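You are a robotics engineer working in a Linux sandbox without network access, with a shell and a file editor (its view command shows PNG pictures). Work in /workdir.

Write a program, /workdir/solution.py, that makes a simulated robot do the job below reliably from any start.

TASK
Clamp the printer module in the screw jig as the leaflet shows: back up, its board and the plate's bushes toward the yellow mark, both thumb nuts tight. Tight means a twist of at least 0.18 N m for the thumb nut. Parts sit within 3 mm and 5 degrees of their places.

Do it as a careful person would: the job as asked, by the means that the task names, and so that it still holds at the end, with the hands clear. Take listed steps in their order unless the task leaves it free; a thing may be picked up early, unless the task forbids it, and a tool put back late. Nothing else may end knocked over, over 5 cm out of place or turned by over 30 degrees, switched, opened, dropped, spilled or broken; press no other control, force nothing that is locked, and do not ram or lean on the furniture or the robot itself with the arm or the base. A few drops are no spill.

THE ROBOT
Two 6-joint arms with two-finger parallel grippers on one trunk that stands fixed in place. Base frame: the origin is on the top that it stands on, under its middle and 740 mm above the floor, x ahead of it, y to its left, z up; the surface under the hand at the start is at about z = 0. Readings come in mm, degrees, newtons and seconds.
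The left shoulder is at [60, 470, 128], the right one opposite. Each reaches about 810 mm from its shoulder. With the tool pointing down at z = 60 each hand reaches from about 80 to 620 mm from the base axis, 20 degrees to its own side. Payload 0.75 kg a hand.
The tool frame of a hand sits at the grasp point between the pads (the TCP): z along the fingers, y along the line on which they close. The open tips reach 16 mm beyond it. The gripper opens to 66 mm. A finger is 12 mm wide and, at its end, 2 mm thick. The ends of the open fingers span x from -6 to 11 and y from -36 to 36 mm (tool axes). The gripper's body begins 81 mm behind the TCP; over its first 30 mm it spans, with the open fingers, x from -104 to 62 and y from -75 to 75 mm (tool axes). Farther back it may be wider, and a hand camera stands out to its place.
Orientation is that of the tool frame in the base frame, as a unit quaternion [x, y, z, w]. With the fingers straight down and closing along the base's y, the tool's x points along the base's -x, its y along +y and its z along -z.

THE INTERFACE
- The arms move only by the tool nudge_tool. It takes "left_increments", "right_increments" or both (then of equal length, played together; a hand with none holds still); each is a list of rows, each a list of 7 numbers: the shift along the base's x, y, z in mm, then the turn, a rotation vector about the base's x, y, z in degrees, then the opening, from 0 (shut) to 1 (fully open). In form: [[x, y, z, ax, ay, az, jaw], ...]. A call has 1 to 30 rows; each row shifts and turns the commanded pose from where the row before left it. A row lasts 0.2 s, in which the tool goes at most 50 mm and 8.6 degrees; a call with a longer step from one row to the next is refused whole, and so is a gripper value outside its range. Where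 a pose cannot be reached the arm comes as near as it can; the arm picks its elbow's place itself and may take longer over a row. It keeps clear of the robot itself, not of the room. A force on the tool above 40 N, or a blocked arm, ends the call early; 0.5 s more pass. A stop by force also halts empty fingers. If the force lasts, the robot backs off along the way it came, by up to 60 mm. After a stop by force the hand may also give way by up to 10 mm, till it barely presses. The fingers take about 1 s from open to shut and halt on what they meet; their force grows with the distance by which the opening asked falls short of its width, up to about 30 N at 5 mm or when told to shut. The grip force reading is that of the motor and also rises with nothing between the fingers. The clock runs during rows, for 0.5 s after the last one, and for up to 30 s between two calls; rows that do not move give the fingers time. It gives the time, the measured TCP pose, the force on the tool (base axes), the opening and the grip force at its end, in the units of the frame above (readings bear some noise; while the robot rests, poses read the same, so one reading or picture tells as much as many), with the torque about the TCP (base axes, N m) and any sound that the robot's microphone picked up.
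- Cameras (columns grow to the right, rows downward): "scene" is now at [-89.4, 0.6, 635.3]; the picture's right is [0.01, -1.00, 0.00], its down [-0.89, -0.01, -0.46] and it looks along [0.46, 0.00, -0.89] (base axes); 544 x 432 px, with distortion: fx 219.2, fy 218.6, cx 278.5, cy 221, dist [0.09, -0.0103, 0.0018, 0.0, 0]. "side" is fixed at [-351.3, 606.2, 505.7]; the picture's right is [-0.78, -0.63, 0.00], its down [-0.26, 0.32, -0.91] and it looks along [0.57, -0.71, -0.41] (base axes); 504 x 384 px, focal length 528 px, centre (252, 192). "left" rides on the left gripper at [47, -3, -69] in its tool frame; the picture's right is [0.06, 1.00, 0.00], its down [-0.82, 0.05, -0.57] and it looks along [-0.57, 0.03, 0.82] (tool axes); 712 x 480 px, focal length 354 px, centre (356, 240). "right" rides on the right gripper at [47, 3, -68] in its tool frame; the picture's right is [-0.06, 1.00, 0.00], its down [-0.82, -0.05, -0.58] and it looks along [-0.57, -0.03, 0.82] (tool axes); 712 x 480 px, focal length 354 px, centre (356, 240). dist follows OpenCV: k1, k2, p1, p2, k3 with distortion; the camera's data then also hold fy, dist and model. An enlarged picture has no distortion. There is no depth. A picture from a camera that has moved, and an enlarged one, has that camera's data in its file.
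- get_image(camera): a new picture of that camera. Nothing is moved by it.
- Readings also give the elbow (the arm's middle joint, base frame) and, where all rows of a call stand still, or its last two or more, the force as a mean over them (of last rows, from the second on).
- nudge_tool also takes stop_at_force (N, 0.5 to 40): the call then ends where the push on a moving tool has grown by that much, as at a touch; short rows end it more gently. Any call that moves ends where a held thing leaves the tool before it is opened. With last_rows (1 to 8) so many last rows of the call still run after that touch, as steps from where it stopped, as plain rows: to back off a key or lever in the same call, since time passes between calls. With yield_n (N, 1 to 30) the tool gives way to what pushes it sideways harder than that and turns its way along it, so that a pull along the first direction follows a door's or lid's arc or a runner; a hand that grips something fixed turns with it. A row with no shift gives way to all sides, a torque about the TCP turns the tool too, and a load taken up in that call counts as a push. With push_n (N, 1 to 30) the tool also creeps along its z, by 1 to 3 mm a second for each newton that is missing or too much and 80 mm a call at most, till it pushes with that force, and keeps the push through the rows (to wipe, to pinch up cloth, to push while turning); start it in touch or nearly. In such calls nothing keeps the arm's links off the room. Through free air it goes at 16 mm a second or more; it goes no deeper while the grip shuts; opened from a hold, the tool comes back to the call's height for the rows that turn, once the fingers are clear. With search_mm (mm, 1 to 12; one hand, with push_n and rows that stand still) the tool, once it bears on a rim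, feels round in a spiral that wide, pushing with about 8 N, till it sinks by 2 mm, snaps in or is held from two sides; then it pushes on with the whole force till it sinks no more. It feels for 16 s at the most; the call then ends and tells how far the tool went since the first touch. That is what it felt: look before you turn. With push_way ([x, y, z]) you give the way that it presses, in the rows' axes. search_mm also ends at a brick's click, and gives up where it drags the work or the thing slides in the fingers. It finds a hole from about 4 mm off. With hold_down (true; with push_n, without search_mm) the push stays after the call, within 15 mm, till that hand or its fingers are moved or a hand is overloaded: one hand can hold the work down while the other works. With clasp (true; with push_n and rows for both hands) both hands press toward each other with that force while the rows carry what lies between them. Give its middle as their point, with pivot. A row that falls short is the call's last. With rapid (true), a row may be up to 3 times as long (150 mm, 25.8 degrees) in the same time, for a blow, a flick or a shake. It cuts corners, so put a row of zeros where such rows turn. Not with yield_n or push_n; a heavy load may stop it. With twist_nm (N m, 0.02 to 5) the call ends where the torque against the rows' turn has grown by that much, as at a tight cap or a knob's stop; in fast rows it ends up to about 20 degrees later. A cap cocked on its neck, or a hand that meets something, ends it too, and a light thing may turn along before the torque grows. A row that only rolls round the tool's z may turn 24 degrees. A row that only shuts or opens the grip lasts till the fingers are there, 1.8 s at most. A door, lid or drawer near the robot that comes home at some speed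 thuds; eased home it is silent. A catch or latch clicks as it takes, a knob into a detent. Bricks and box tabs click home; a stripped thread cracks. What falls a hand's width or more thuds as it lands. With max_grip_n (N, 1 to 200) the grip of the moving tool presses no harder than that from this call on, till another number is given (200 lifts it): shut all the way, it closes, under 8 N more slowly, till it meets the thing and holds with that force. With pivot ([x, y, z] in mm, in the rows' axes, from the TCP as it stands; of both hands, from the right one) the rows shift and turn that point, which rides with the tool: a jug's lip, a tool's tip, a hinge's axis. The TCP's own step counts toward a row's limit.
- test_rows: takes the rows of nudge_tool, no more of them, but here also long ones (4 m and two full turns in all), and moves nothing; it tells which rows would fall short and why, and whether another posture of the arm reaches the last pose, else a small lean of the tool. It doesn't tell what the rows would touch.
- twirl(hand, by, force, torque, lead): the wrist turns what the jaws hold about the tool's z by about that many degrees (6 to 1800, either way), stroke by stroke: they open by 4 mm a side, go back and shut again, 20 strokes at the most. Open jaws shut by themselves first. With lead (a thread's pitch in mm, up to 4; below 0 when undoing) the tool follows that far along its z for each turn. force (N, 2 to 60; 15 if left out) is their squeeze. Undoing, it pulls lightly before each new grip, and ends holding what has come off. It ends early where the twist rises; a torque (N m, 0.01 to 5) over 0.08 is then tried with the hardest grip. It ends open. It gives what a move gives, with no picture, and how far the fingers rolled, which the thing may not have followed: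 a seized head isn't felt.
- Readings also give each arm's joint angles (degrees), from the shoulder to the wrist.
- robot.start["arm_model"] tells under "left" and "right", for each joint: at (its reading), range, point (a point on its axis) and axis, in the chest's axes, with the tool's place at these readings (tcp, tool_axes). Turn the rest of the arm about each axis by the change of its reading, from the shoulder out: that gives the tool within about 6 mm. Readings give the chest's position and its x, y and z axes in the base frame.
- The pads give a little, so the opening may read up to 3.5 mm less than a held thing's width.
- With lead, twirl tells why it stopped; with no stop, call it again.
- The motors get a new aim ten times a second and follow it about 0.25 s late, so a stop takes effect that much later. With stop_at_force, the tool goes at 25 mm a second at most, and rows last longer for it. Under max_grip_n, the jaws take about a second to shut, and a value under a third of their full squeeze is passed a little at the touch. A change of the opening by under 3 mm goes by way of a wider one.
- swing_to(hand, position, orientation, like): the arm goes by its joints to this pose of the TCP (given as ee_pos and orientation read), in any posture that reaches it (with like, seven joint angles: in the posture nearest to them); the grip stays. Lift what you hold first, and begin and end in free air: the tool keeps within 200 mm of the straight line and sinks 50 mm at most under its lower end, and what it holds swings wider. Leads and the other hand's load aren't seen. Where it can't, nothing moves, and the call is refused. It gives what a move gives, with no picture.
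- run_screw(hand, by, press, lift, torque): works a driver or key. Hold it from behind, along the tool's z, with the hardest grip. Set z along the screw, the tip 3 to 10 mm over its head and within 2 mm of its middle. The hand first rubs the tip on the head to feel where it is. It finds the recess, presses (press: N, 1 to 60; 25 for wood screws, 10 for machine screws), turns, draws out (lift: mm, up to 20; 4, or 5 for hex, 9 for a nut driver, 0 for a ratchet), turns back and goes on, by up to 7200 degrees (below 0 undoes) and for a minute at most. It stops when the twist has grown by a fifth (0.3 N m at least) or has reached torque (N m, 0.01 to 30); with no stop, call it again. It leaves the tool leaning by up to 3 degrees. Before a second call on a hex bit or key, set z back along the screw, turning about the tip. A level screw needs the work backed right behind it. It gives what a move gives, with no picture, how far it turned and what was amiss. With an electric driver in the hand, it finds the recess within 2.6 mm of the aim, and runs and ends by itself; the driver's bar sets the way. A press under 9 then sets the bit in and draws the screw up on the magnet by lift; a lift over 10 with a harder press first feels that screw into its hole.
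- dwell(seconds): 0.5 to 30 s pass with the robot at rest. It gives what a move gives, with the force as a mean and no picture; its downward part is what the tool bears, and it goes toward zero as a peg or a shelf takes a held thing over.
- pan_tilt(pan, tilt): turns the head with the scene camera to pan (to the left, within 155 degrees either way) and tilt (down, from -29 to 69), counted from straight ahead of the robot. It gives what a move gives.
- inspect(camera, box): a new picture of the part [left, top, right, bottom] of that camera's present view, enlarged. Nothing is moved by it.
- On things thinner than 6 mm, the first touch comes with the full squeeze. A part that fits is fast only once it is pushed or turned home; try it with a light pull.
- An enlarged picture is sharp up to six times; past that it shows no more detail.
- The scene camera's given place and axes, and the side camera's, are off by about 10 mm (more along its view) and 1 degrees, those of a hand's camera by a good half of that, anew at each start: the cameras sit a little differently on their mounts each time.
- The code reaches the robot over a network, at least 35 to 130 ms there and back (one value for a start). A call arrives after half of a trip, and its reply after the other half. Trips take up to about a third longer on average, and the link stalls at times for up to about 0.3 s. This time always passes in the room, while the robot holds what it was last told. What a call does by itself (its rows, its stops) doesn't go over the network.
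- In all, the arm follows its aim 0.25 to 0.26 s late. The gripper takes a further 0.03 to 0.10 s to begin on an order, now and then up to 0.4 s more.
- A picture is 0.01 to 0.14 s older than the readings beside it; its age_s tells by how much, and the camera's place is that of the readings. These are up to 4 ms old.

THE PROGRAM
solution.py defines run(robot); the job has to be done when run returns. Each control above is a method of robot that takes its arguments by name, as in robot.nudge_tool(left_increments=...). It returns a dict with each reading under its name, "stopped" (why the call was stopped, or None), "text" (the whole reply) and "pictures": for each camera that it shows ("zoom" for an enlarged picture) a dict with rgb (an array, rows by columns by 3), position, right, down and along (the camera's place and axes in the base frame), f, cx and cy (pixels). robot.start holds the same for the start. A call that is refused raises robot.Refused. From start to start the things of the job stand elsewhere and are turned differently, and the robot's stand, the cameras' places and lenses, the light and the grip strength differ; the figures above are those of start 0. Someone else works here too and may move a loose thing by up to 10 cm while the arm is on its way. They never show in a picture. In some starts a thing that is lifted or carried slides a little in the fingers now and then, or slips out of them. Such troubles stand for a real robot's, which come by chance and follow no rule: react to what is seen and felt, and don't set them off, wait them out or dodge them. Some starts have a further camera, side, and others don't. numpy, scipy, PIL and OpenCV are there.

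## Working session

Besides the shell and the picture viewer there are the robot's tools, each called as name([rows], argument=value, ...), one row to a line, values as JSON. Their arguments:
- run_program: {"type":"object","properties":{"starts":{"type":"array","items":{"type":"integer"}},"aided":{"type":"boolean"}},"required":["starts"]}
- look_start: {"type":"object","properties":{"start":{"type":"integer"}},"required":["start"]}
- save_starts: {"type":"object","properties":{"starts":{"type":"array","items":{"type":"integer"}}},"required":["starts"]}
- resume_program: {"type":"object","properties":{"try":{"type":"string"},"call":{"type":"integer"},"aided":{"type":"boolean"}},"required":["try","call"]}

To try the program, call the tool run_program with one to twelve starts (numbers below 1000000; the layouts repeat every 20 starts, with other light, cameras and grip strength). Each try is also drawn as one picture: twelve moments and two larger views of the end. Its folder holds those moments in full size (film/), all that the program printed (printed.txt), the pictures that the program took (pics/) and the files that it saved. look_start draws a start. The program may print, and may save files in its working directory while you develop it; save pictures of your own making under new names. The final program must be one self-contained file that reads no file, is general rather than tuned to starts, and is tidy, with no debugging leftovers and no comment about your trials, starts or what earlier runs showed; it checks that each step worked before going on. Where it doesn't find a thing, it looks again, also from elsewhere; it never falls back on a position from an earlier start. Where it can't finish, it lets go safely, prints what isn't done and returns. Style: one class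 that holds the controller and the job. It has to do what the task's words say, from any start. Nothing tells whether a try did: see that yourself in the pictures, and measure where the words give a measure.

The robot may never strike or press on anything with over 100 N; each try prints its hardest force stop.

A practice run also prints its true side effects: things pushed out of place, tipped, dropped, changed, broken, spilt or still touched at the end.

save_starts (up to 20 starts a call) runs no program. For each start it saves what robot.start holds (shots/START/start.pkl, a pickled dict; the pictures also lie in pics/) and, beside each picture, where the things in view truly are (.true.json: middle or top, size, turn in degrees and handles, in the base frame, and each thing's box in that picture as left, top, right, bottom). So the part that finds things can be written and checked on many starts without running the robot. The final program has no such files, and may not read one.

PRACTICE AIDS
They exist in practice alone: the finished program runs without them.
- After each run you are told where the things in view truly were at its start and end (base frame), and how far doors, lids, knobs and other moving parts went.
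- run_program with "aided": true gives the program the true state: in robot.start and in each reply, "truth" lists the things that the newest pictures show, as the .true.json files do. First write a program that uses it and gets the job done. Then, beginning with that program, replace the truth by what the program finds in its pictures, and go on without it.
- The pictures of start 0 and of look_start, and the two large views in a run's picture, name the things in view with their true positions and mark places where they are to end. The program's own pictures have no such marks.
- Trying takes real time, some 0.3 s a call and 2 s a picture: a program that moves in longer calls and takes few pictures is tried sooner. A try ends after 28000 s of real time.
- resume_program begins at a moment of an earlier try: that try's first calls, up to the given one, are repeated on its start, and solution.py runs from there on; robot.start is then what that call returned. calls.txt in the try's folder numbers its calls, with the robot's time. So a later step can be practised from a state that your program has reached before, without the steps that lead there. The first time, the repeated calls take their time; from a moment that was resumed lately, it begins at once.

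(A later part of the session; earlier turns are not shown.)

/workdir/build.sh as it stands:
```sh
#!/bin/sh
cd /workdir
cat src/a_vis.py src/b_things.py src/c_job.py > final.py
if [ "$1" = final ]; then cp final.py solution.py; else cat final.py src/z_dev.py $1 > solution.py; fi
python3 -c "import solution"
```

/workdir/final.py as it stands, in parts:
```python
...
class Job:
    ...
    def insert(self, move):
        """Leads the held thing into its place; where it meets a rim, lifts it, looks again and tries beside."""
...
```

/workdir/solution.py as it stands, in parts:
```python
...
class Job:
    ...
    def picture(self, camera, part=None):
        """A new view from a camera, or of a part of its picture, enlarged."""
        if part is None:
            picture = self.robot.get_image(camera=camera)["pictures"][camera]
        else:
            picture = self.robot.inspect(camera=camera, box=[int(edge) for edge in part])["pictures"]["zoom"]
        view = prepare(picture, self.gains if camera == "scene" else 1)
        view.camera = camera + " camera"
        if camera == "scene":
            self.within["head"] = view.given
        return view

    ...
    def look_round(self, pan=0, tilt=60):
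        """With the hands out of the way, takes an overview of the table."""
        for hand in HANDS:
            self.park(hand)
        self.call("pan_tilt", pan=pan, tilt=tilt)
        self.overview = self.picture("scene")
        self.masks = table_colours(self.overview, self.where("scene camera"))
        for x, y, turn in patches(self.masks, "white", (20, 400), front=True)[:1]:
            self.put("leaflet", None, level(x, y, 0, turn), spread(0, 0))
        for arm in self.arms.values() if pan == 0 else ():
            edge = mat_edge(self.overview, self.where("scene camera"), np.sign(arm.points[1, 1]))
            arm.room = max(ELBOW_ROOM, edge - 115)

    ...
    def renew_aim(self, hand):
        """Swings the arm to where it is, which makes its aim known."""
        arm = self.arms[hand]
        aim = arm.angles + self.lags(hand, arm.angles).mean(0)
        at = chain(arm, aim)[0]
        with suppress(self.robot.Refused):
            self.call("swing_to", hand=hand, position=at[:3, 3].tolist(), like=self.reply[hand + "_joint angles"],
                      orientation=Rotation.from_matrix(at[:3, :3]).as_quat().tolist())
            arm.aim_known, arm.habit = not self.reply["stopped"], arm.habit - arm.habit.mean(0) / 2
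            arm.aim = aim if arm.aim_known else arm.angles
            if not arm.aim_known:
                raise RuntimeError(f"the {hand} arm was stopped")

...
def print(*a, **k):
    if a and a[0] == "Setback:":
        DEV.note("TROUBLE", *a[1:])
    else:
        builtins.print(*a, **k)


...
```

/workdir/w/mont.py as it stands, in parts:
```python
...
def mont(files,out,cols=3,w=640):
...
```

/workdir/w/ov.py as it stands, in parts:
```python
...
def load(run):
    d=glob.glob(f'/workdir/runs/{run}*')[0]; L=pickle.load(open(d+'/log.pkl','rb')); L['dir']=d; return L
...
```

```bash
cd /workdir && for r in 049_start4 049_start14 049_start9; do echo == $r; grep -E "STOPPED|TROUBLE|PLAN|placed [a-z]|blocked|handsaw|FIND (plate|nut)" runs/$r/notes.txt | grep -v "torque grew" | sed 's/true \[\]//' | cut -c1-170 | awk '!(/FIND/ && /tilt 0 /)'; done
```

```text
== 049_start4
[21|25] TROUBLE laying 2.5
[28|34] TROUBLE the plate is not where it was
[47|45] TROUBLE laying 2.5
[67|81] STOPPED stopped in row 3 (right hand): the force on the tool passed its limit at 40 N (the readings are from after the stop); the commanded pose is now the measur
[67|81] TROUBLE the right arm was stopped
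[98|111] TROUBLE laying 3.83
[155|178] PLAN nest [251.87 236.24   0.  ] left cost 3.38 grasp [-43.7  -20.85  24.94] [-0.    0.98  0.21] to jig [ 0.  0. 12.] 0.4s
[200|251] handsaw nest [-0.17  0.79  0.64  0.23  0.14 -0.07]
[201|251] placed nest True [-0.02  0.65  0.18 -0.02 -0.13 -0.04]
[201|251] PLAN module [438.63 140.12  -0.  ] left cost 2.14 grasp [-2.28  2.3  25.2 ] [-0.94  0.   -0.34] to jig [ 0.   0.  16.5] 0.3s
[240|309] handsaw module [-0.43  0.42  0.34 -0.22  0.28 -0.04]
[241|309] placed module True [-0.7   0.45  0.37 -0.14  0.17 -0.  ]
[241|309] PLAN plate [156.2   -1.32   0.  ] right cost 0.04 grasp [ 0.   3.4 26. ] [-0. -1. -0.] to jig [ 0.   0.  49.5] 0.2s
[282|365] handsaw plate [ 0.65  0.44 -0.19 -0.4   0.61  0.25]
[283|365] placed plate True [-0.2  -0.12 -0.29 -0.17  0.32  0.39]
[283|365] PLAN nut 2 [ 360.44 -225.07   -0.01] right cost 1.01 grasp [ 0.  0. 20.] [-0.5  -0.87 -0.  ] to jig [58.   0.  55.5] 0.9s
[373|522] PLAN nut 1 [ 435.53 -124.07   -0.  ] right cost 1.06 grasp [ 0.  0. 20.] [-0.87 -0.5  -0.  ] to jig [-58.    0.   55.5] 0.4s
== 049_start14
[21|25] TROUBLE laying 2.5
[67|72] TROUBLE laying 3.8
[126|138] PLAN nest [260.45 183.65  -0.01] left cost 3.58 grasp [-43.7  -20.85  24.94] [-0.    0.98  0.21] to jig [ 0.  0. 12.] 0.4s
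[170|212] handsaw nest [ 0.06  0.49  0.46  0.19  0.09 -0.19]
[171|212] placed nest True [ 0.11  0.51  0.48 -0.    0.03 -0.18]
[171|212] PLAN module [413.48 117.05   0.  ] left cost 2.54 grasp [-2.28  2.3  25.2 ] [-0.94  0.   -0.34] to jig [ 0.   0.  16.5] 0.3s
[187|235] STOPPED stopped in row 6 (left hand): the held thing left the tool; the commanded pose is now the measured one
[187|235] TROUBLE the left arm was stopped
[204|248] PLAN module [411.5  118.24   0.  ] left cost 3.53 grasp [-2.28  2.3  25.2 ] [-0.94  0.   -0.34] to jig [ 0.   0.  16.5] 0.4s
[243|312] handsaw module [-1.1  -1.43 -0.14  0.06  0.07  0.08]
[244|312] placed module False [-1.55 -1.23  0.28  0.38  0.22  0.13]
[244|312] PLAN module [316.65 -89.42  16.83] right cost 0.01 grasp [-3.4  2.3 25. ] [ 1. -0. -0.] to jig [ 0.   0.  16.5] 0.3s
[251|322] placed module False [-1.56 -1.25  0.38  0.2   0.13  0.13]
[282|363] handsaw module [ 0.31 -0.2   0.66  0.12 -0.15  0.14]
[283|363] placed module True [ 0.41 -0.31  0.42 -0.13  0.05  0.13]
[283|363] PLAN plate [148.92 -52.12   0.  ] right cost 0.33 grasp [ 0.   3.4 26. ] [-0. -1. -0.] to jig [ 0.   0.  49.5] 0.2s
[327|428] handsaw plate [-0.47  0.17 -0.3  -0.12 -0.08  0.01]
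[328|428] placed plate True [-0.2   0.24 -0.29 -0.02 -0.01 -0.06]
[328|428] PLAN nut 1 [ 343.84 -227.3    -0.  ] right cost 1.14 grasp [ 0.  0. 20.] [-0.87 -0.5  -0.  ] to jig [-58.    0.   55.5] 1.0s
[343|445] TROUBLE the nut 1 is not in the hand as it should be
[344|446] STOPPED stopped in row 2 (right hand): the held thing left the tool; the commanded pose is now the measured one
[344|446] TROUBLE the right arm was stopped
[357|456] PLAN nut 2 [ 344.83 -227.81   -0.  ] right cost 1.15 grasp [ 0.  0. 20.] [-0.5  -0.87 -0.  ] to jig [-58.    0.   55.5] 0.7s
[444|609] PLAN nut 1 [ 397.17 -297.06   -0.  ] right cost 1.18 grasp [ 0.  0. 20.] [-0.87 -0.5  -0.  ] to jig [58.   0.  55.5] 0.3s
== 049_start9
[21|25] TROUBLE laying 2.5
[28|34] TROUBLE the plate is not where it was
[46|46] TROUBLE laying 2.5
[89|101] TROUBLE laying 3.8
[147|168] PLAN nest [442.02  39.96   0.01] left cost 2.85 grasp [ 43.7 -21.6  26. ] [-0.  1. -0.] to jig [ 0.  0. 12.] 0.3s
[195|240] handsaw nest [-0.26 -0.04  0.3   0.03  0.04  0.26]
[196|240] placed nest True [-0.4  -0.05  0.48  0.1  -0.09  0.28]
[196|240] PLAN module [343.22 227.2    0.  ] left cost 0.02 grasp [ 3.4  2.3 25. ] [-1.  0. -0.] to jig [ 0.   0.  16.5] 0.0s
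[233|294] handsaw module [-1.28 -0.76  0.67 -0.17  0.36  0.18]
[234|294] placed module False [-1.73 -0.93  0.32 -0.43  0.18  0.2 ]
[234|294] PLAN module [314.13  13.56  16.82] left cost 0.0 grasp [ 3.4  2.3 25. ] [-1.  0. -0.] to jig [ 0.   0.  16.5] 0.1s
[241|304] placed module True [-1.47 -0.77  0.35 -0.08  0.05  0.23]
[243|308] PLAN plate [  98.94 -109.07    0.01] right cost 1.13 grasp [ 0.    0.57 26.35] [-0.   -0.98 -0.17] to jig [ 0.   0.  49.5] 0.2s
[259|333] TROUBLE the plate is not in the hand as it should be
[260|334] STOPPED stopped in row 1 (right hand): the held thing left the tool; the commanded pose is now the measured one
[260|334] TROUBLE the right arm was stopped
[274|348] PLAN plate [ 103.36 -114.05    0.01] right cost 0.84 grasp [ 0.   3.4 26. ] [-0. -1. -0.] to jig [ 0.   0.  49.5] 0.1s
[312|407] handsaw plate [-0.33 -0.04 -0.34 -0.34  0.35 -0.09]
[313|407] placed plate True [-0.52  0.13 -0.3  -0.3   0.33 -0.09]
[313|407] PLAN nut 1 [179.58 -35.4   -0.  ] right cost 1.01 grasp [ 0.  0. 20.] [-0. -1. -0.] to jig [58.   0.  55.5] 1.1s
[412|576] PLAN nut 2 [356.53 134.96  -0.01] left cost 1.09 grasp [ 0.  0. 20.] [-0.5   0.87 -0.  ] to jig [-58.    0.   55.5] 0.4s
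```

```bash
cd /workdir && ls -ld --time-style=full-iso runs/049_*/film.png runs/049_*/solution.py | awk '{print $7,$9}'; rm -rf runs/049_*/pics; ./build.sh final && awk 'length>120' solution.py; python3 -m pyflakes solution.py 2>&1 | head; python3 - <<'E'
import re,ast
s=open('/workdir/solution.py').read(); t=ast.parse(s)
names=[n.name for n in ast.walk(t) if isinstance(n,ast.FunctionDef)]+[x.id for n in t.body if isinstance(n,ast.Assign) for y in n.targets for x in ast.walk(y) if isinstance(x,ast.Name)]
print([n for n in names if len(re.findall(r'\b'+n+r'\b',s))<2]); print(len(s.split('\n')), 'lines', [n.name for n in t.body if isinstance(n,ast.ClassDef)])
E
cp solution.py final_050.py
```

```text
00:00:00.000000000 runs/049_start14/film.png
15:49:02.487657413 runs/049_start14/solution.py
00:00:00.000000000 runs/049_start4/film.png
15:49:02.390216596 runs/049_start4/solution.py
00:00:00.000000000 runs/049_start9/film.png
15:49:03.420044612 runs/049_start9/solution.py
python3.13: No module named pyflakes
['__init__']
1574 lines ['Job']
```

run_program(starts=[4012,4013,4014,4015,4016,4017,4018,4019,4024,4020,4021,4022])

```text
start 4012: the program ran to its end; ended at 557 s after 354 calls; force stops 0; side effects: none; picture: runs/050_start4012/film.png
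truly, at the start (base frame, mm): module nest middle [299.0, 250.0, 11.0], turned -26.0 degrees; bare printer module middle [380.0, 103.0, 16.0], turned 89.0 degrees; guide plate middle [361.0, -196.0, 11.0], turned 18.0 degrees; thumb nut middle [156.0, 116.0, 8.0], turned -154.0 degrees; thumb nut middle [383.0, -29.0, 8.0], turned -121.0 degrees; screw jig leaflet middle [578.0, -65.0, 133.0], turned -89.0 degrees; top case middle [265.0, 450.0, 16.0], turned -88.0 degrees; pink display cloth middle [544.0, 388.0, 20.0]; solder reel middle [465.0, -460.0, 15.0], turned 130.0 degrees
truly, at the end (base frame, mm): module nest middle [265.0, -40.0, 23.0], turned 90.0 degrees; bare printer module middle [268.0, -39.0, 33.0], turned 90.0 degrees; guide plate middle [273.0, -39.0, 60.0], turned -90.0 degrees; thumb nut middle [265.0, 18.0, 63.0], turned -92.0 degrees; thumb nut middle [265.0, -98.0, 63.0], turned -13.0 degrees; top case middle [265.0, 450.0, 16.0], turned -88.0 degrees; solder reel middle [465.0, -460.0, 15.0], turned 130.0 degrees; pink display cloth middle [544.0, 388.0, 20.0]; printer cover middle [415.0, 560.0, 18.0], turned -86.0 degrees; display middle [315.0, 575.0, 5.0], turned -93.0 degrees; solder reel middle [495.0, -550.0, 15.0], turned 90.0 degrees; keypad middle [220.0, 575.0, 7.0], turned -85.0 degrees; solder reel middle [575.0, -490.0, 15.0], turned 170.0 degrees; bottom case middle [295.0, 710.0, 25.0], turned -90.0 degrees; screw jig leaflet middle [578.0, -65.0, 133.0], turned -89.0 degrees; terminal leaflet middle [588.0, 710.0, 133.0], turned -90.0 degrees
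The module is clamped and both nuts are tight.

start 4013: the program ran to its end; ended at 576 s after 365 calls; force stops 0; side effects: none; picture: runs/050_start4013/film.png
truly, at the start (base frame, mm): module nest middle [204.0, 298.0, 11.0], turned -118.0 degrees; bare printer module middle [351.0, 171.0, 16.0], turned 117.0 degrees; guide plate middle [267.0, -190.0, 11.0], turned -110.0 degrees; thumb nut middle [354.0, 57.0, 8.0], turned 143.0 degrees; thumb nut middle [324.0, -63.0, 8.0], turned 23.0 degrees; screw jig leaflet middle [524.0, 10.0, 133.0], turned -90.0 degrees; pink display cloth middle [494.0, 438.0, 20.0]; top case middle [215.0, 500.0, 16.0], turned -88.0 degrees; solder reel middle [415.0, -410.0, 15.0], turned 130.0 degrees; printer cover middle [365.0, 610.0, 18.0], turned -86.0 degrees
truly, at the end (base frame, mm): module nest middle [215.0, 10.0, 23.0], turned -90.0 degrees; bare printer module middle [218.0, 11.0, 33.0], turned 90.0 degrees; guide plate middle [222.0, 10.0, 60.0], turned -90.0 degrees; thumb nut middle [215.0, 68.0, 63.0], turned -155.0 degrees; thumb nut middle [215.0, -48.0, 63.0], turned 111.0 degrees; solder reel middle [415.0, -410.0, 15.0], turned 130.0 degrees; pink display cloth middle [494.0, 438.0, 20.0]; solder reel middle [445.0, -500.0, 15.0], turned 90.0 degrees; top case middle [215.0, 500.0, 16.0], turned -88.0 degrees; solder reel middle [525.0, -440.0, 15.0], turned 170.0 degrees; printer cover middle [365.0, 610.0, 18.0], turned -86.0 degrees; display middle [265.0, 625.0, 5.0], turned -93.0 degrees; keypad middle [170.0, 625.0, 7.0], turned -85.0 degrees; screw jig leaflet middle [524.0, 10.0, 133.0], turned -90.0 degrees
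Setback: the nut 2 is not where it was
The module is clamped and both nuts are tight.

start 4014: the program ran to its end; ended at 678 s after 477 calls; force stops 0; side effects: none; picture: runs/050_start4014/film.png
truly, at the start (base frame, mm): module nest middle [257.0, 183.0, 11.0], turned -76.0 degrees; bare printer module middle [413.0, 117.0, 16.0], turned 69.0 degrees; guide plate middle [169.0, -314.0, 11.0], turned 13.0 degrees; thumb nut middle [395.0, -295.0, 8.0], turned -55.0 degrees; thumb nut middle [341.0, -226.0, 8.0], turned 165.0 degrees; screw jig leaflet middle [615.0, -57.0, 133.0], turned -89.0 degrees; solder reel middle [515.0, -510.0, 15.0], turned 130.0 degrees; top case middle [315.0, 400.0, 16.0], turned -88.0 degrees
truly, at the end (base frame, mm): module nest middle [315.0, -90.0, 23.0], turned 90.0 degrees; bare printer module middle [317.0, -90.0, 33.0], turned 90.0 degrees; guide plate middle [322.0, -90.0, 60.0], turned -90.0 degrees; thumb nut middle [315.0, -148.0, 63.0], turned 37.0 degrees; thumb nut middle [315.0, -32.0, 63.0], turned -57.0 degrees; top case middle [315.0, 400.0, 16.0], turned -88.0 degrees; display middle [365.0, 525.0, 5.0], turned -93.0 degrees; keypad middle [270.0, 525.0, 7.0], turned -85.0 degrees; printer cover middle [465.0, 510.0, 18.0], turned -86.0 degrees; solder reel middle [515.0, -510.0, 15.0], turned 130.0 degrees; pink display cloth middle [594.0, 338.0, 20.0]; bottom case middle [345.0, 660.0, 25.0], turned -90.0 degrees; solder reel middle [545.0, -600.0, 15.0], turned 90.0 degrees; solder reel middle [625.0, -540.0, 15.0], turned 170.0 degrees; screw jig leaflet middle [615.0, -57.0, 133.0], turned -89.0 degrees; terminal leaflet middle [638.0, 660.0, 133.0], turned -90.0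 degrees
Setback: the nest is not in the hand as it should be
Setback: the left arm was stopped
Setback: the nest is not in the hand as it should be
Setback: the left arm was stopped
Setback: the right arm was stopped
The module is clamped and both nuts are tight.

start 4015: the program ran to its end; ended at 773 s after 546 calls; force stops 0; side effects: none; picture: runs/050_start4015/film.png
truly, at the start (base frame, mm): module nest middle [229.0, 240.0, 11.0], turned -172.0 degrees; bare printer module middle [398.0, 184.0, 16.0], turned 106.0 degrees; guide plate middle [302.0, -345.0, 11.0], turned -136.0 degrees; thumb nut middle [415.0, -158.0, 8.0], turned 30.0 degrees; thumb nut middle [425.0, -67.0, 8.0], turned 89.0 degrees; screw jig leaflet middle [616.0, -9.0, 133.0], turned -87.0 degrees; top case middle [315.0, 450.0, 16.0], turned -88.0 degrees; solder reel middle [515.0, -460.0, 15.0], turned 130.0 degrees
truly, at the end (base frame, mm): module nest middle [315.0, -40.0, 23.0], turned -90.0 degrees; bare printer module middle [318.0, -39.0, 33.0], turned 90.0 degrees; guide plate middle [322.0, -40.0, 60.0], turned -90.0 degrees; thumb nut middle [315.0, 18.0, 63.0], turned 138.0 degrees; thumb nut middle [315.0, -98.0, 63.0], turned 166.0 degrees; top case middle [315.0, 450.0, 16.0], turned -88.0 degrees; solder reel middle [515.0, -460.0, 15.0], turned 130.0 degrees; display middle [365.0, 575.0, 5.0], turned -93.0 degrees; keypad middle [270.0, 575.0, 7.0], turned -85.0 degrees; printer cover middle [465.0, 560.0, 18.0], turned -86.0 degrees; pink display cloth middle [594.0, 388.0, 20.0]; solder reel middle [545.0, -550.0, 15.0], turned 90.0 degrees; solder reel middle [625.0, -490.0, 15.0], turned 170.0 degrees; bottom case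 middle [345.0, 710.0, 25.0], turned -90.0 degrees
Setback: the left arm was stopped
Setback: the module does not go into its place
The module is clamped and both nuts are tight.

start 4016: the program ran to its end; ended at 589 s after 380 calls; force stops 0; side effects: none; picture: runs/050_start4016/film.png
truly, at the start (base frame, mm): module nest middle [118.0, -133.0, 11.0], turned 117.0 degrees; bare printer module middle [239.0, 122.0, 16.0], turned 61.0 degrees; guide plate middle [303.0, -226.0, 11.0], turned 58.0 degrees; thumb nut middle [342.0, -393.0, 8.0], turned 119.0 degrees; thumb nut middle [414.0, -127.0, 8.0], turned 144.0 degrees; screw jig leaflet middle [578.0, -33.0, 133.0], turned -89.0 degrees; solder reel middle [465.0, -460.0, 15.0], turned 130.0 degrees; solder reel middle [495.0, -550.0, 15.0], turned 90.0 degrees; solder reel middle [575.0, -490.0, 15.0], turned 170.0 degrees
truly, at the end (base frame, mm): module nest middle [265.0, -39.0, 23.0], turned 90.0 degrees; bare printer module middle [268.0, -40.0, 33.0], turned 90.0 degrees; guide plate middle [273.0, -40.0, 60.0], turned -90.0 degrees; thumb nut middle [265.0, -98.0, 63.0], turned -136.0 degrees; thumb nut middle [265.0, 18.0, 63.0], turned -131.0 degrees; top case middle [265.0, 450.0, 16.0], turned -88.0 degrees; solder reel middle [465.0, -460.0, 15.0], turned 130.0 degrees; pink display cloth middle [544.0, 388.0, 20.0]; printer cover middle [415.0, 560.0, 18.0], turned -86.0 degrees; display middle [315.0, 575.0, 5.0], turned -93.0 degrees; solder reel middle [495.0, -550.0, 15.0], turned 90.0 degrees; keypad middle [220.0, 575.0, 7.0], turned -85.0 degrees; solder reel middle [575.0, -490.0, 15.0], turned 170.0 degrees; bottom case middle [295.0,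 710.0, 25.0], turned -90.0 degrees; terminal leaflet middle [588.0, 710.0, 133.0], turned -90.0 degrees; screw jig leaflet middle [578.0, -33.0, 133.0], turned -89.0 degrees
The module is clamped and both nuts are tight.

start 4017: the program ran to its end; ended at 569 s after 362 calls; force stops 0; side effects: none; picture: runs/050_start4017/film.png
truly, at the start (base frame, mm): module nest middle [205.0, 250.0, 11.0], turned -18.0 degrees; bare printer module middle [431.0, 126.0, 16.0], turned 54.0 degrees; guide plate middle [483.0, -328.0, 11.0], turned -104.0 degrees; thumb nut middle [141.0, -125.0, 8.0], turned 167.0 degrees; thumb nut middle [163.0, 33.0, 8.0], turned 12.0 degrees; screw jig leaflet middle [616.0, -8.0, 133.0], turned -94.0 degrees; top case middle [315.0, 450.0, 16.0], turned -88.0 degrees; solder reel middle [515.0, -460.0, 15.0], turned 130.0 degrees; pink display cloth middle [594.0, 388.0, 20.0]
truly, at the end (base frame, mm): module nest middle [315.0, -40.0, 23.0], turned -90.0 degrees; bare printer module middle [318.0, -40.0, 33.0], turned 90.0 degrees; guide plate middle [322.0, -40.0, 60.0], turned -90.0 degrees; thumb nut middle [315.0, -98.0, 63.0], turned -157.0 degrees; thumb nut middle [315.0, 18.0, 63.0], turned 114.0 degrees; top case middle [315.0, 450.0, 16.0], turned -88.0 degrees; solder reel middle [515.0, -460.0, 15.0], turned 130.0 degrees; display middle [365.0, 575.0, 5.0], turned -93.0 degrees; keypad middle [270.0, 575.0, 7.0], turned -85.0 degrees; printer cover middle [465.0, 560.0, 18.0], turned -86.0 degrees; pink display cloth middle [594.0, 388.0, 20.0]; solder reel middle [545.0, -550.0, 15.0], turned 90.0 degrees; solder reel middle [625.0, -490.0, 15.0], turned 170.0 degrees; bottom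 case middle [345.0, 710.0, 25.0], turned -90.0 degrees
The module is clamped and both nuts are tight.

start 4018: the program ran to its end; ended at 660 s after 444 calls; force stops 0; side effects: none; picture: runs/050_start4018/film.png
truly, at the start (base frame, mm): module nest middle [268.0, 347.0, 11.0], turned 128.0 degrees; bare printer module middle [298.0, 170.0, 16.0], turned 68.0 degrees; guide plate middle [444.0, -73.0, 11.0], turned -112.0 degrees; thumb nut middle [455.0, 86.0, 8.0], turned -137.0 degrees; thumb nut middle [397.0, 87.0, 8.0], turned 99.0 degrees; screw jig leaflet middle [624.0, 10.0, 133.0], turned -90.0 degrees; top case middle [315.0, 500.0, 16.0], turned -88.0 degrees; pink display cloth middle [594.0, 438.0, 20.0]; solder reel middle [515.0, -410.0, 15.0], turned 130.0 degrees
truly, at the end (base frame, mm): module nest middle [315.0, 10.0, 23.0], turned 90.0 degrees; bare printer module middle [317.0, 11.0, 33.0], turned 90.0 degrees; guide plate middle [322.0, 10.0, 60.0], turned -90.0 degrees; thumb nut middle [315.0, 68.0, 63.0], turned -61.0 degrees; thumb nut middle [315.0, -48.0, 63.0], turned 54.0 degrees; top case middle [315.0, 500.0, 16.0], turned -88.0 degrees; solder reel middle [515.0, -410.0, 15.0], turned 130.0 degrees; solder reel middle [545.0, -500.0, 15.0], turned 90.0 degrees; pink display cloth middle [594.0, 438.0, 20.0]; display middle [365.0, 625.0, 5.0], turned -93.0 degrees; printer cover middle [465.0, 610.0, 18.0], turned -86.0 degrees; keypad middle [270.0, 625.0, 7.0], turned -85.0 degrees; solder reel middle [625.0, -440.0, 15.0], turned 170.0 degrees; bottom case middle [345.0, 760.0, 25.0], turned -90.0 degrees
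The module is clamped and both nuts are tight.

start 4019: the program ran to its end; ended at 732 s after 481 calls; force stops 0; side effects: none; picture: runs/050_start4019/film.png
truly, at the start (base frame, mm): module nest middle [94.0, 181.0, 11.0], turned 125.0 degrees; bare printer module middle [243.0, 102.0, 16.0], turned 108.0 degrees; guide plate middle [275.0, -447.0, 11.0], turned 82.0 degrees; thumb nut middle [250.0, -248.0, 8.0], turned -54.0 degrees; thumb nut middle [316.0, -22.0, 8.0], turned 148.0 degrees; screw jig leaflet middle [504.0, -61.0, 133.0], turned -92.0 degrees; solder reel middle [415.0, -510.0, 15.0], turned 130.0 degrees; solder reel middle [525.0, -540.0, 15.0], turned 170.0 degrees; pink display cloth middle [494.0, 338.0, 20.0]; solder reel middle [445.0, -600.0, 15.0], turned 90.0 degrees; top case middle [215.0, 400.0, 16.0], turned -88.0 degrees
truly, at the end (base frame, mm): module nest middle [215.0, -90.0, 23.0], turned -90.0 degrees; bare printer module middle [218.0, -90.0, 33.0], turned 90.0 degrees; guide plate middle [222.0, -90.0, 60.0], turned -90.0 degrees; thumb nut middle [215.0, -148.0, 63.0], turned 38.0 degrees; thumb nut middle [215.0, -32.0, 63.0], turned -127.0 degrees; printer cover middle [365.0, 510.0, 18.0], turned -86.0 degrees; top case middle [215.0, 400.0, 16.0], turned -88.0 degrees; pink display cloth middle [494.0, 338.0, 20.0]; solder reel middle [415.0, -510.0, 15.0], turned 130.0 degrees; display middle [265.0, 525.0, 5.0], turned -93.0 degrees; keypad middle [170.0, 525.0, 7.0], turned -85.0 degrees; solder reel middle [525.0, -540.0, 15.0], turned 170.0 degrees; solder reel middle [445.0, -600.0, 15.0], turned 90.0 degrees; terminal leaflet middle [539.0, 660.0, 133.0], turned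 -90.0 degrees; bottom case middle [245.0, 660.0, 25.0], turned -90.0 degrees; screw jig leaflet middle [504.0, -61.0, 133.0], turned -92.0 degrees
Setback: the left arm was stopped
Setback: the right hand does not get where it has to go
The module is clamped and both nuts are tight.

start 4024: the program ran to its end; ended at 686 s after 467 calls; force stops 0; side effects: none; picture: runs/050_start4024/film.png
truly, at the start (base frame, mm): module nest middle [246.0, 227.0, 11.0], turned 58.0 degrees; bare printer module middle [436.0, 130.0, 16.0], turned 85.0 degrees; guide plate middle [184.0, -243.0, 11.0], turned 66.0 degrees; thumb nut middle [430.0, -131.0, 8.0], turned 49.0 degrees; thumb nut middle [354.0, -232.0, 8.0], turned -166.0 degrees; screw jig leaflet middle [608.0, -111.0, 133.0], turned -90.0 degrees; top case middle [315.0, 400.0, 16.0], turned -88.0 degrees; pink display cloth middle [594.0, 338.0, 20.0]
truly, at the end (base frame, mm): module nest middle [315.0, -90.0, 23.0], turned -90.0 degrees; bare printer module middle [318.0, -91.0, 33.0], turned 90.0 degrees; guide plate middle [323.0, -89.0, 60.0], turned -90.0 degrees; thumb nut middle [315.0, -32.0, 63.0], turned 152.0 degrees; thumb nut middle [315.0, -148.0, 63.0], turned -101.0 degrees; top case middle [315.0, 400.0, 16.0], turned -88.0 degrees; display middle [365.0, 525.0, 5.0], turned -93.0 degrees; keypad middle [270.0, 525.0, 7.0], turned -85.0 degrees; printer cover middle [465.0, 510.0, 18.0], turned -86.0 degrees; solder reel middle [515.0, -510.0, 15.0], turned 130.0 degrees; pink display cloth middle [594.0, 338.0, 20.0]; bottom case middle [345.0, 660.0, 25.0], turned -90.0 degrees; solder reel middle [545.0, -600.0, 15.0], turned 90.0 degrees; screw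 jig leaflet middle [608.0, -111.0, 133.0], turned -90.0 degrees; solder reel middle [625.0, -540.0, 15.0], turned 170.0 degrees; terminal leaflet middle [639.0, 660.0, 133.0], turned -90.0 degrees
Setback: the left hand does not get where it has to go
Setback: the left arm was stopped
Setback: the module is not where it was
The module is clamped and both nuts are tight.

start 4020: the program ran to its end; ended at 581 s after 387 calls; force stops 0; side effects: none; picture: runs/050_start4020/film.png
truly, at the start (base frame, mm): module nest middle [175.0, 164.0, 11.0], turned -137.0 degrees; bare printer module middle [300.0, 241.0, 16.0], turned 87.0 degrees; guide plate middle [329.0, -197.0, 11.0], turned -39.0 degrees; thumb nut middle [115.0, -110.0, 8.0], turned 167.0 degrees; thumb nut middle [367.0, -42.0, 8.0], turned 12.0 degrees; screw jig leaflet middle [531.0, 17.0, 133.0], turned -91.0 degrees; solder reel middle [465.0, -410.0, 15.0], turned 130.0 degrees; top case middle [265.0, 500.0, 16.0], turned -88.0 degrees; pink display cloth middle [544.0, 438.0, 20.0]
truly, at the end (base frame, mm): module nest middle [265.0, 10.0, 23.0], turned -90.0 degrees; bare printer module middle [268.0, 10.0, 33.0], turned 91.0 degrees; guide plate middle [273.0, 10.0, 60.0], turned -90.0 degrees; thumb nut middle [265.0, 68.0, 63.0], turned -87.0 degrees; thumb nut middle [265.0, -48.0, 63.0], turned 92.0 degrees; solder reel middle [465.0, -410.0, 15.0], turned 130.0 degrees; top case middle [265.0, 500.0, 16.0], turned -88.0 degrees; pink display cloth middle [544.0, 438.0, 20.0]; solder reel middle [495.0, -500.0, 15.0], turned 90.0 degrees; printer cover middle [415.0, 610.0, 18.0], turned -86.0 degrees; solder reel middle [575.0, -440.0, 15.0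], turned 170.0 degrees; display middle [315.0, 625.0, 5.0], turned -93.0 degrees; keypad middle [220.0, 625.0, 7.0], turned -85.0 degrees; screw jig leaflet middle [531.0, 17.0, 133.0], turned -91.0 degrees
Setback: the nut 2 is not where it was
The module is clamped and both nuts are tight.

start 4021: the program ran to its end; ended at 674 s after 444 calls; force stops 0; side effects: none; picture: runs/050_start4021/film.png
truly, at the start (base frame, mm): module nest middle [388.0, 226.0, 11.0], turned 57.0 degrees; bare printer module middle [431.0, 55.0, 16.0], turned 58.0 degrees; guide plate middle [379.0, -269.0, 11.0], turned -32.0 degrees; thumb nut middle [201.0, -122.0, 8.0], turned -144.0 degrees; thumb nut middle [405.0, -81.0, 8.0], turned -44.0 degrees; screw jig leaflet middle [607.0, -62.0, 133.0], turned -92.0 degrees; top case middle [315.0, 400.0, 16.0], turned -88.0 degrees; pink display cloth middle [594.0, 338.0, 20.0]
truly, at the end (base frame, mm): module nest middle [315.0, -90.0, 23.0], turned -90.0 degrees; bare printer module middle [318.0, -90.0, 33.0], turned 90.0 degrees; guide plate middle [322.0, -90.0, 60.0], turned -90.0 degrees; thumb nut middle [315.0, -32.0, 63.0], turned -60.0 degrees; thumb nut middle [315.0, -148.0, 63.0], turned 83.0 degrees; top case middle [315.0, 400.0, 16.0], turned -88.0 degrees; display middle [365.0, 525.0, 5.0], turned -93.0 degrees; keypad middle [270.0, 525.0, 7.0], turned -85.0 degrees; printer cover middle [465.0, 510.0, 18.0], turned -86.0 degrees; solder reel middle [515.0, -510.0, 15.0], turned 130.0 degrees; pink display cloth middle [594.0, 338.0, 20.0]; bottom case middle [345.0, 660.0, 25.0], turned -90.0 degrees; solder reel middle [545.0, -600.0, 15.0], turned 90.0 degrees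; solder reel middle [625.0, -540.0, 15.0], turned 170.0 degrees; terminal leaflet middle [639.0, 660.0, 133.0], turned -90.0 degrees; screw jig leaflet middle [607.0, -62.0, 133.0], turned -92.0 degrees
The module is clamped and both nuts are tight.

start 4022: the program ran to its end; ended at 635 s after 422 calls; force stops 0; side effects: none; picture: runs/050_start4022/film.png
truly, at the start (base frame, mm): module nest middle [55.0, 201.0, 11.0], turned 148.0 degrees; bare printer module middle [323.0, 233.0, 16.0], turned 100.0 degrees; guide plate middle [327.0, -245.0, 11.0], turned 131.0 degrees; thumb nut middle [193.0, -153.0, 8.0], turned 117.0 degrees; thumb nut middle [321.0, -146.0, 8.0], turned -91.0 degrees; screw jig leaflet middle [580.0, -19.0, 133.0], turned -91.0 degrees; solder reel middle [465.0, -410.0, 15.0], turned 130.0 degrees; pink display cloth middle [544.0, 438.0, 20.0]; top case middle [265.0, 500.0, 16.0], turned -88.0 degrees
truly, at the end (base frame, mm): module nest middle [265.0, 10.0, 23.0], turned -90.0 degrees; bare printer module middle [269.0, 9.0, 33.0], turned 90.0 degrees; guide plate middle [272.0, 10.0, 60.0], turned -90.0 degrees; thumb nut middle [265.0, -48.0, 63.0], turned -163.0 degrees; thumb nut middle [265.0, 68.0, 63.0], turned 35.0 degrees; solder reel middle [465.0, -410.0, 15.0], turned 130.0 degrees; top case middle [265.0, 500.0, 16.0], turned -88.0 degrees; solder reel middle [495.0, -500.0, 15.0], turned 90.0 degrees; pink display cloth middle [544.0, 438.0, 20.0]; solder reel middle [575.0, -440.0, 15.0], turned 170.0 degrees; printer cover middle [415.0, 610.0, 18.0], turned -86.0 degrees; display middle [315.0, 625.0, 5.0], turned -93.0 degrees; keypad middle [220.0, 625.0, 7.0], turned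 -85.0 degrees
Setback: the nest is not where it was
The module is clamped and both nuts are tight.
```

```bash
cd /workdir && cmp solution.py final_050.py && echo same; for s in 4014 4015 4019 4024; do echo == $s; awk '{print $4}' runs/050_start$s/calls.txt | sed 's/nudge_tool/n/;s/get_image/I/;s/inspect/Z/;s/swing_to/S/;s/pan_tilt/PAN/' | awk '{if($1=="PAN") printf "\n[%d]PAN ",NR; else printf "%s",$1}' | cut -c1-330; echo; done
```

```text
same
== 4014
SnSn
[5]PAN IZZZZZZZnInInInI
[22]PAN ISnInInInnnnnInnnnnSn
[44]PAN IZZZZZZZZZZZ
[57]PAN ISnnInInInnnnnInnnnnSnn
[81]PAN IZZZZZZZZZZ
[93]PAN ISnInInInnnnnInnSnnInnnnnnnnnnnSn
[127]PAN IZZZZZZZZZZZSnInInInnnnnInnSnInInInInnnnnnnnnnnnnnnISnZSnInInInnnnnnnInnSnInInInInnnnnnnnnnISnZSnInInInnnnnInnSnInInInnInnnnnnnnnnnnnnnISnZSnInInInnnnnInnSnnInInInInnnnnnnnnInnnnnnnInnnnnnInnnnnnInnnnnnnInnnnnnInnnnnnnInnnnnnnnSnSnInInInnnnnInnnnnSn
[377]PAN IZZSnInInInnnnnInnSnnInInInInnnnnnnnnInnnnnnInnnnnnnInnnnnnnnInnnnnnInnnnnnnnInnnnnnnInnnnnnnnnSn
[475]PAN IZ

== 4015
SnSn
[5]PAN IZZZZZZZnInInInISnInInInnnnnInnSnnnSn
[43]PAN IZZZZZZZZZZZSnInInInnnnnInnSnInInInnnInnnnnnnnnnnnnnnnnnISnZSnInInInnnnnInnSnnInInInInnnnnnnnnnnnnInnnnnnnnnnnnnnnnnnnnInnnnnnnnInnnnnnnnnnnnnnnnnnnnInnnnnnnnnnnnnnInnnnnnnnnnnnnnnnnnnnnnnnInnnnnnnnnnnnnnnnnnSnnInnnnnnnnnSn
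[267]PAN IZZZZZZZZSnInInInnnnnInnSnInInInnnInnnnnnnnnISnZSnInInInnnnnInnSnInInInnInnnnnnnnnnnISnZSnInInInnnnnInnSnnInInInInnnnnnnnnnnInnnnnnnInnnnnnInnnnnnInnnnnnnInnnnnnInnnnnnnInnnnnnnSnInInInnnnnInnSnnInInInInnnnnnnnnnnnnnnInnnnnnInnnnnnnInnnnnnnInnnnnnnInnnnnnnInnnnnnInnnnnnnnnnSn
[544]PAN IZ

== 4019
SnSn
[5]PAN IZZZZZZZnInInInISnInInInnnnnnnInnnnnnSn
[45]PAN IZZZZZZZZZZSnInInInnnnnInnSnnInnnInInInnnnnnnnnnnnnnISnnZSnInInnInnnnnnInnSnInInInnnInnnnnnnnnnnnnnnnnISnZSnInInInnnnnInnSnnnInInnnnSnSnnInnnnnnnnSn
[194]PAN IZZZZZZSnInInInnnnnInnSnInInInnnInnnnnnnnnnnnnInnnnnnInnnnnnnnnnnnnnnnnISnnZSnInInInnnnnInnSnnInInInInnnnnnnnnInnnnnnnnnnnnnnInnnnnnnInnnnnnInnnnnnnInnnnnnnInnnnnnnInnnnnnnInnnnnnnnSnSnInInInnnnnInnSnnInInInInnnnnnnnnnnnnnnnInnnnnnnInnnnnnnInnnnnnnInnnnnnInnnnnnnInnnnnnnInnnnnnnnnnSn
[479]PAN IZ

== 4024
SnSn
[5]PAN IZZZZZZZnInInInISnInInInnnnnInnSnnnInnnInInnnnnSnnnInnnnnnnnnnnSn
[71]PAN IZZZZZZZZZZZ
[84]PAN ISnInInInnnnnnnInnSnnnSn
[109]PAN IZZZZZZZZZZZSnInInInnnnnInnSnInnInInInnnnnnnnnnnnnnnnnnISnnZSnInInInnnnSn
[183]PAN IZZZZZZZZZSnInInInnnnnnnnInnSnInInInInnnnnnnnnnISnZSnnInInInnnnnInnSnnInInInInnnnnnnnnnnnnISnZSnInInInnnnnnnInnSnInInInInnnnnnnnnnnnnInnnnnnnInnnnnnInnnnnnnInnnnnnInnnnnnnInnnnnnInnnnnnnnSnSnInInInnnnnInnSnnInInInnnInnnnnnnnnnInnnnnnInnnnnnInnnnnnInnnnnnInnnnnnnInnnnnnInnnnnnnnnSn
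[465]PAN IZ
```

View /workdir/runs/050_start4015/film.png

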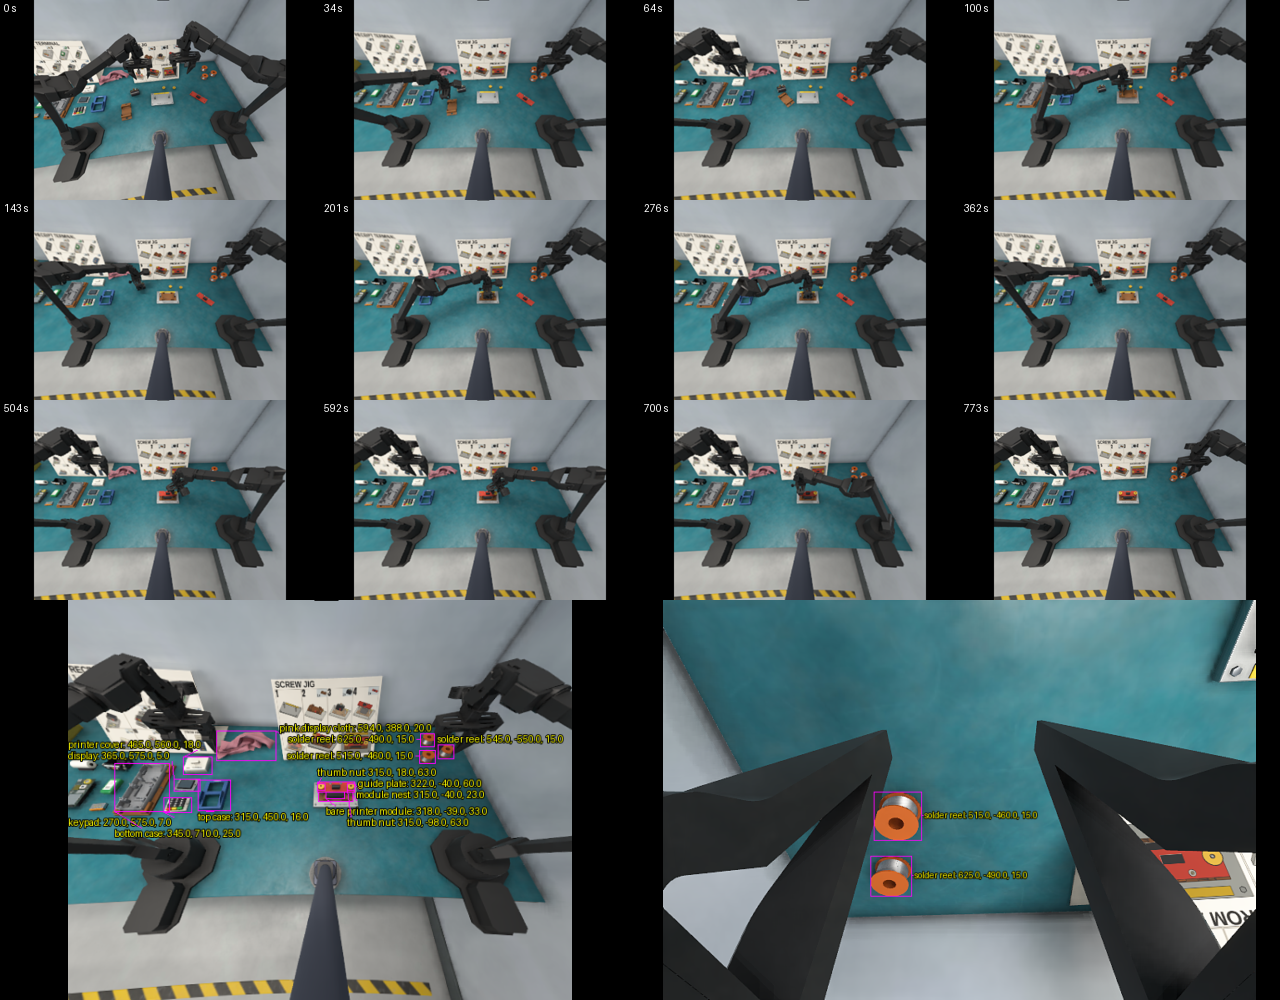

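```bash
cd /workdir && ls runs/050_start4015/pics | grep png | tr '\n' ' ' | cut -c1-900; echo; ls runs/050_start4019/pics | grep png | tr '\n' ' ' | cut -c300-1000; echo; ls runs/050_start4024/pics | grep png | tr '\n' ' ' | cut -c1-520; echo; sed -n '170,190p' runs/050_start4019/calls.txt | tr '\n' ';'; echo; sed -n '33,60p' runs/050_start4024/calls.txt | tr '\n' ';'; cat w/mont.py
```

```text
000_left.png 000_right.png 000_scene.png 000_side.png 007_scene.png 008_zoom.png 009_zoom.png 010_zoom.png 011_zoom.png 013_zoom.png 014_zoom.png 015_zoom.png 017_left.png 020_left.png 022_right.png 024_right.png 028_left.png 031_left.png 033_left.png 040_left.png 053_scene.png 054_zoom.png 055_zoom.png 056_zoom.png 057_zoom.png 058_zoom.png 059_zoom.png 061_zoom.png 062_zoom.png 063_zoom.png 064_zoom.png 065_zoom.png 069_left.png 071_left.png 073_left.png 080_left.png 087_left.png 089_left.png 091_left.png 096_left.png 119_left.png 123_zoom.png 126_left.png 128_left.png 131_left.png 138_left.png 145_left.png 147_left.png 149_left.png 151_left.png 167_left.png 191_left.png 201_left.png 224_left.png 240_left.png 268_left.png 292_left.png 306_scene.png 307_zoom.png 308_zoom.png 309_zoom.png 310_zoom.png 311_zoom.png 312_zoom.png 313_zoom.png 314_zoom.png 317_left.png 319_left.png 321_left.

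m.png 058_zoom.png 059_zoom.png 060_zoom.png 061_zoom.png 063_zoom.png 064_zoom.png 065_zoom.png 066_zoom.png 070_left.png 072_left.png 074_left.png 081_left.png 089_left.png 094_left.png 096_left.png 099_left.png 116_left.png 122_zoom.png 125_left.png 127_left.png 131_left.png 139_left.png 144_left.png 147_left.png 149_left.png 153_left.png 174_left.png 177_zoom.png 180_right.png 183_right.png 185_right.png 191_right.png 200_right.png 202_right.png 213_right.png 226_scene.png 227_zoom.png 228_zoom.png 229_zoom.png 230_zoom.png 231_zoom.png 232_zoom.png 235_right.png 237_right.png 239_right.png 246_right.png 251_right.png 254_right.png 256_right.png 260_right.png 275_right.png 282_right.png 3

000_left.png 000_right.png 000_scene.png 000_side.png 007_scene.png 008_zoom.png 009_zoom.png 010_zoom.png 011_zoom.png 013_zoom.png 014_zoom.png 015_zoom.png 017_left.png 020_left.png 022_right.png 024_right.png 028_left.png 030_left.png 033_left.png 040_left.png 049_left.png 054_left.png 056_left.png 069_left.png 088_scene.png 089_zoom.png 090_zoom.png 091_zoom.png 092_zoom.png 093_zoom.png 094_zoom.png 096_zoom.png 097_zoom.png 098_zoom.png 099_zoom.png 100_zoom.png 102_scene.png 106_left.png 108_left.png 110_le

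170 237.0 s nudge_tool;171 237.1 s get_image;172 239.9 s nudge_tool;173 240.0 s get_image;174 241.9 s nudge_tool;175 243.1 s nudge_tool;176 244.2 s nudge_tool;177 245.4 s nudge_tool;178 246.3 s swing_to;179 247.7 s nudge_tool;180 248.7 s swing_to;181 254.5 s nudge_tool;182 256.2 s nudge_tool;183 256.3 s get_image;184 257.9 s nudge_tool;185 259.3 s nudge_tool;186 260.7 s nudge_tool;187 262.1 s nudge_tool;188 263.1 s nudge_tool;189 264.2 s nudge_tool;190 266.1 s nudge_tool;
33 41.3 s nudge_tool;34 41.4 s get_image;35 43.7 s nudge_tool;36 45.1 s nudge_tool;37 45.9 s swing_to;38 52.6 s nudge_tool;39 53.6 s nudge_tool;40 54.8 s nudge_tool;41 54.9 s get_image;42 56.9 s nudge_tool;43 58.1 s nudge_tool;44 59.3 s nudge_tool;45 59.4 s get_image;46 61.2 s nudge_tool;47 61.3 s get_image;48 62.9 s nudge_tool;49 64.0 s nudge_tool;50 65.2 s nudge_tool;51 67.0 s nudge_tool;52 68.2 s nudge_tool;53 69.1 s swing_to;54 75.7 s nudge_tool;55 76.5 s nudge_tool;56 78.1 s nudge_tool;57 78.2 s get_image;58 79.8 s nudge_tool;59 81.0 s nudge_tool;60 82.2 s nudge_tool;import sys,cv2,numpy as np,glob
def mont(files,out,cols=3,w=640):
    ims=[]
    for f in files:
        im=cv2.imread(f) if isinstance(f,str) else f
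        im=cv2.resize(im,(w,int(im.shape[0]*w/im.shape[1])),interpolation=cv2.INTER_AREA if w<im.shape[1] else cv2.INTER_CUBIC)
        if isinstance(f,str): cv2.putText(im,f.split('/')[-1][:-4],(4,16),0,0.55,(255,0,255),2)
        ims.append(im)
    h=max(i.shape[0] for i in ims)
    ims=[np.pad(i,((0,h-i.shape[0]),(0,0),(0,0))) for i in ims]
    while len(ims)%cols: ims.append(np.zeros_like(ims[0]))
    cv2.imwrite(out,np.vstack([np.hstack(ims[r:r+cols]) for r in range(0,len(ims),cols)]))
if __name__=='__main__':
    run=glob.glob('runs/%s*'%sys.argv[1])[0]; cols=int(sys.argv[2]); w=int(sys.argv[3])
    fs=[]
    for a in sys.argv[4:]:
        g=sorted(glob.glob(f'{run}/pics/{int(a):03d}_*.png')) if a.isdigit() else sorted(glob.glob(f'{run}/{a}'))
        fs+=g
    mont(fs,'w/m.png',cols,w)
```

```bash
cd /workdir && python3 - <<'E'
import sys,json; sys.path.insert(0,'w')
from mont import mont
fs=[f'runs/050_start4015/pics/{n}_left.png' for n in ('145','147','151','167','224','268')]+[f'runs/050_start4019/pics/{n}_right.png' for n in ('200','202','213')]+[f'runs/050_start4024/pics/{n}_left.png' for n in ('049','054','056')]
mont(fs,'w/m.png',3,500)
for f in fs:
    j=json.load(open(f[:-3]+'json')); print(f[10:],j['position'],j['along'])
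E
```

```text
tart4015/pics/145_left.png [385.9, 75.9, 155.9] [-0.0982, -0.6977, -0.7097]
tart4015/pics/147_left.png [270.0, 74.7, 151.3] [-0.0665, -0.6773, -0.7327]
tart4015/pics/151_left.png [326.2, 18.3, 108.4] [-0.0741, -0.6794, -0.73]
tart4015/pics/167_left.png [326.2, 17.7, 109.1] [-0.0672, -0.6869, -0.7237]
tart4015/pics/224_left.png [326.5, 16.5, 109.5] [-0.0698, -0.6845, -0.7256]
tart4015/pics/268_left.png [326.0, 17.5, 111.0] [-0.0655, -0.6838, -0.7267]
tart4019/pics/200_right.png [246.3, -163.4, 156.3] [-0.5955, 0.1783, -0.7833]
tart4019/pics/202_right.png [282.3, -60.6, 149.0] [-0.5605, 0.1651, -0.8115]
tart4019/pics/213_right.png [36.1, -223.2, 110.2] [0.0819, 0.5389, -0.8383]
tart4024/pics/049_left.png [362.7, -48.5, 182.5] [-0.3956, -0.0298, -0.9179]
tart4024/pics/054_left.png [294.4, -76.0, 176.4] [-0.403, -0.0323, -0.9146]
tart4024/pics/056_left.png [323.0, -47.3, 175.9] [-0.4056, -0.0303, -0.9136]
```

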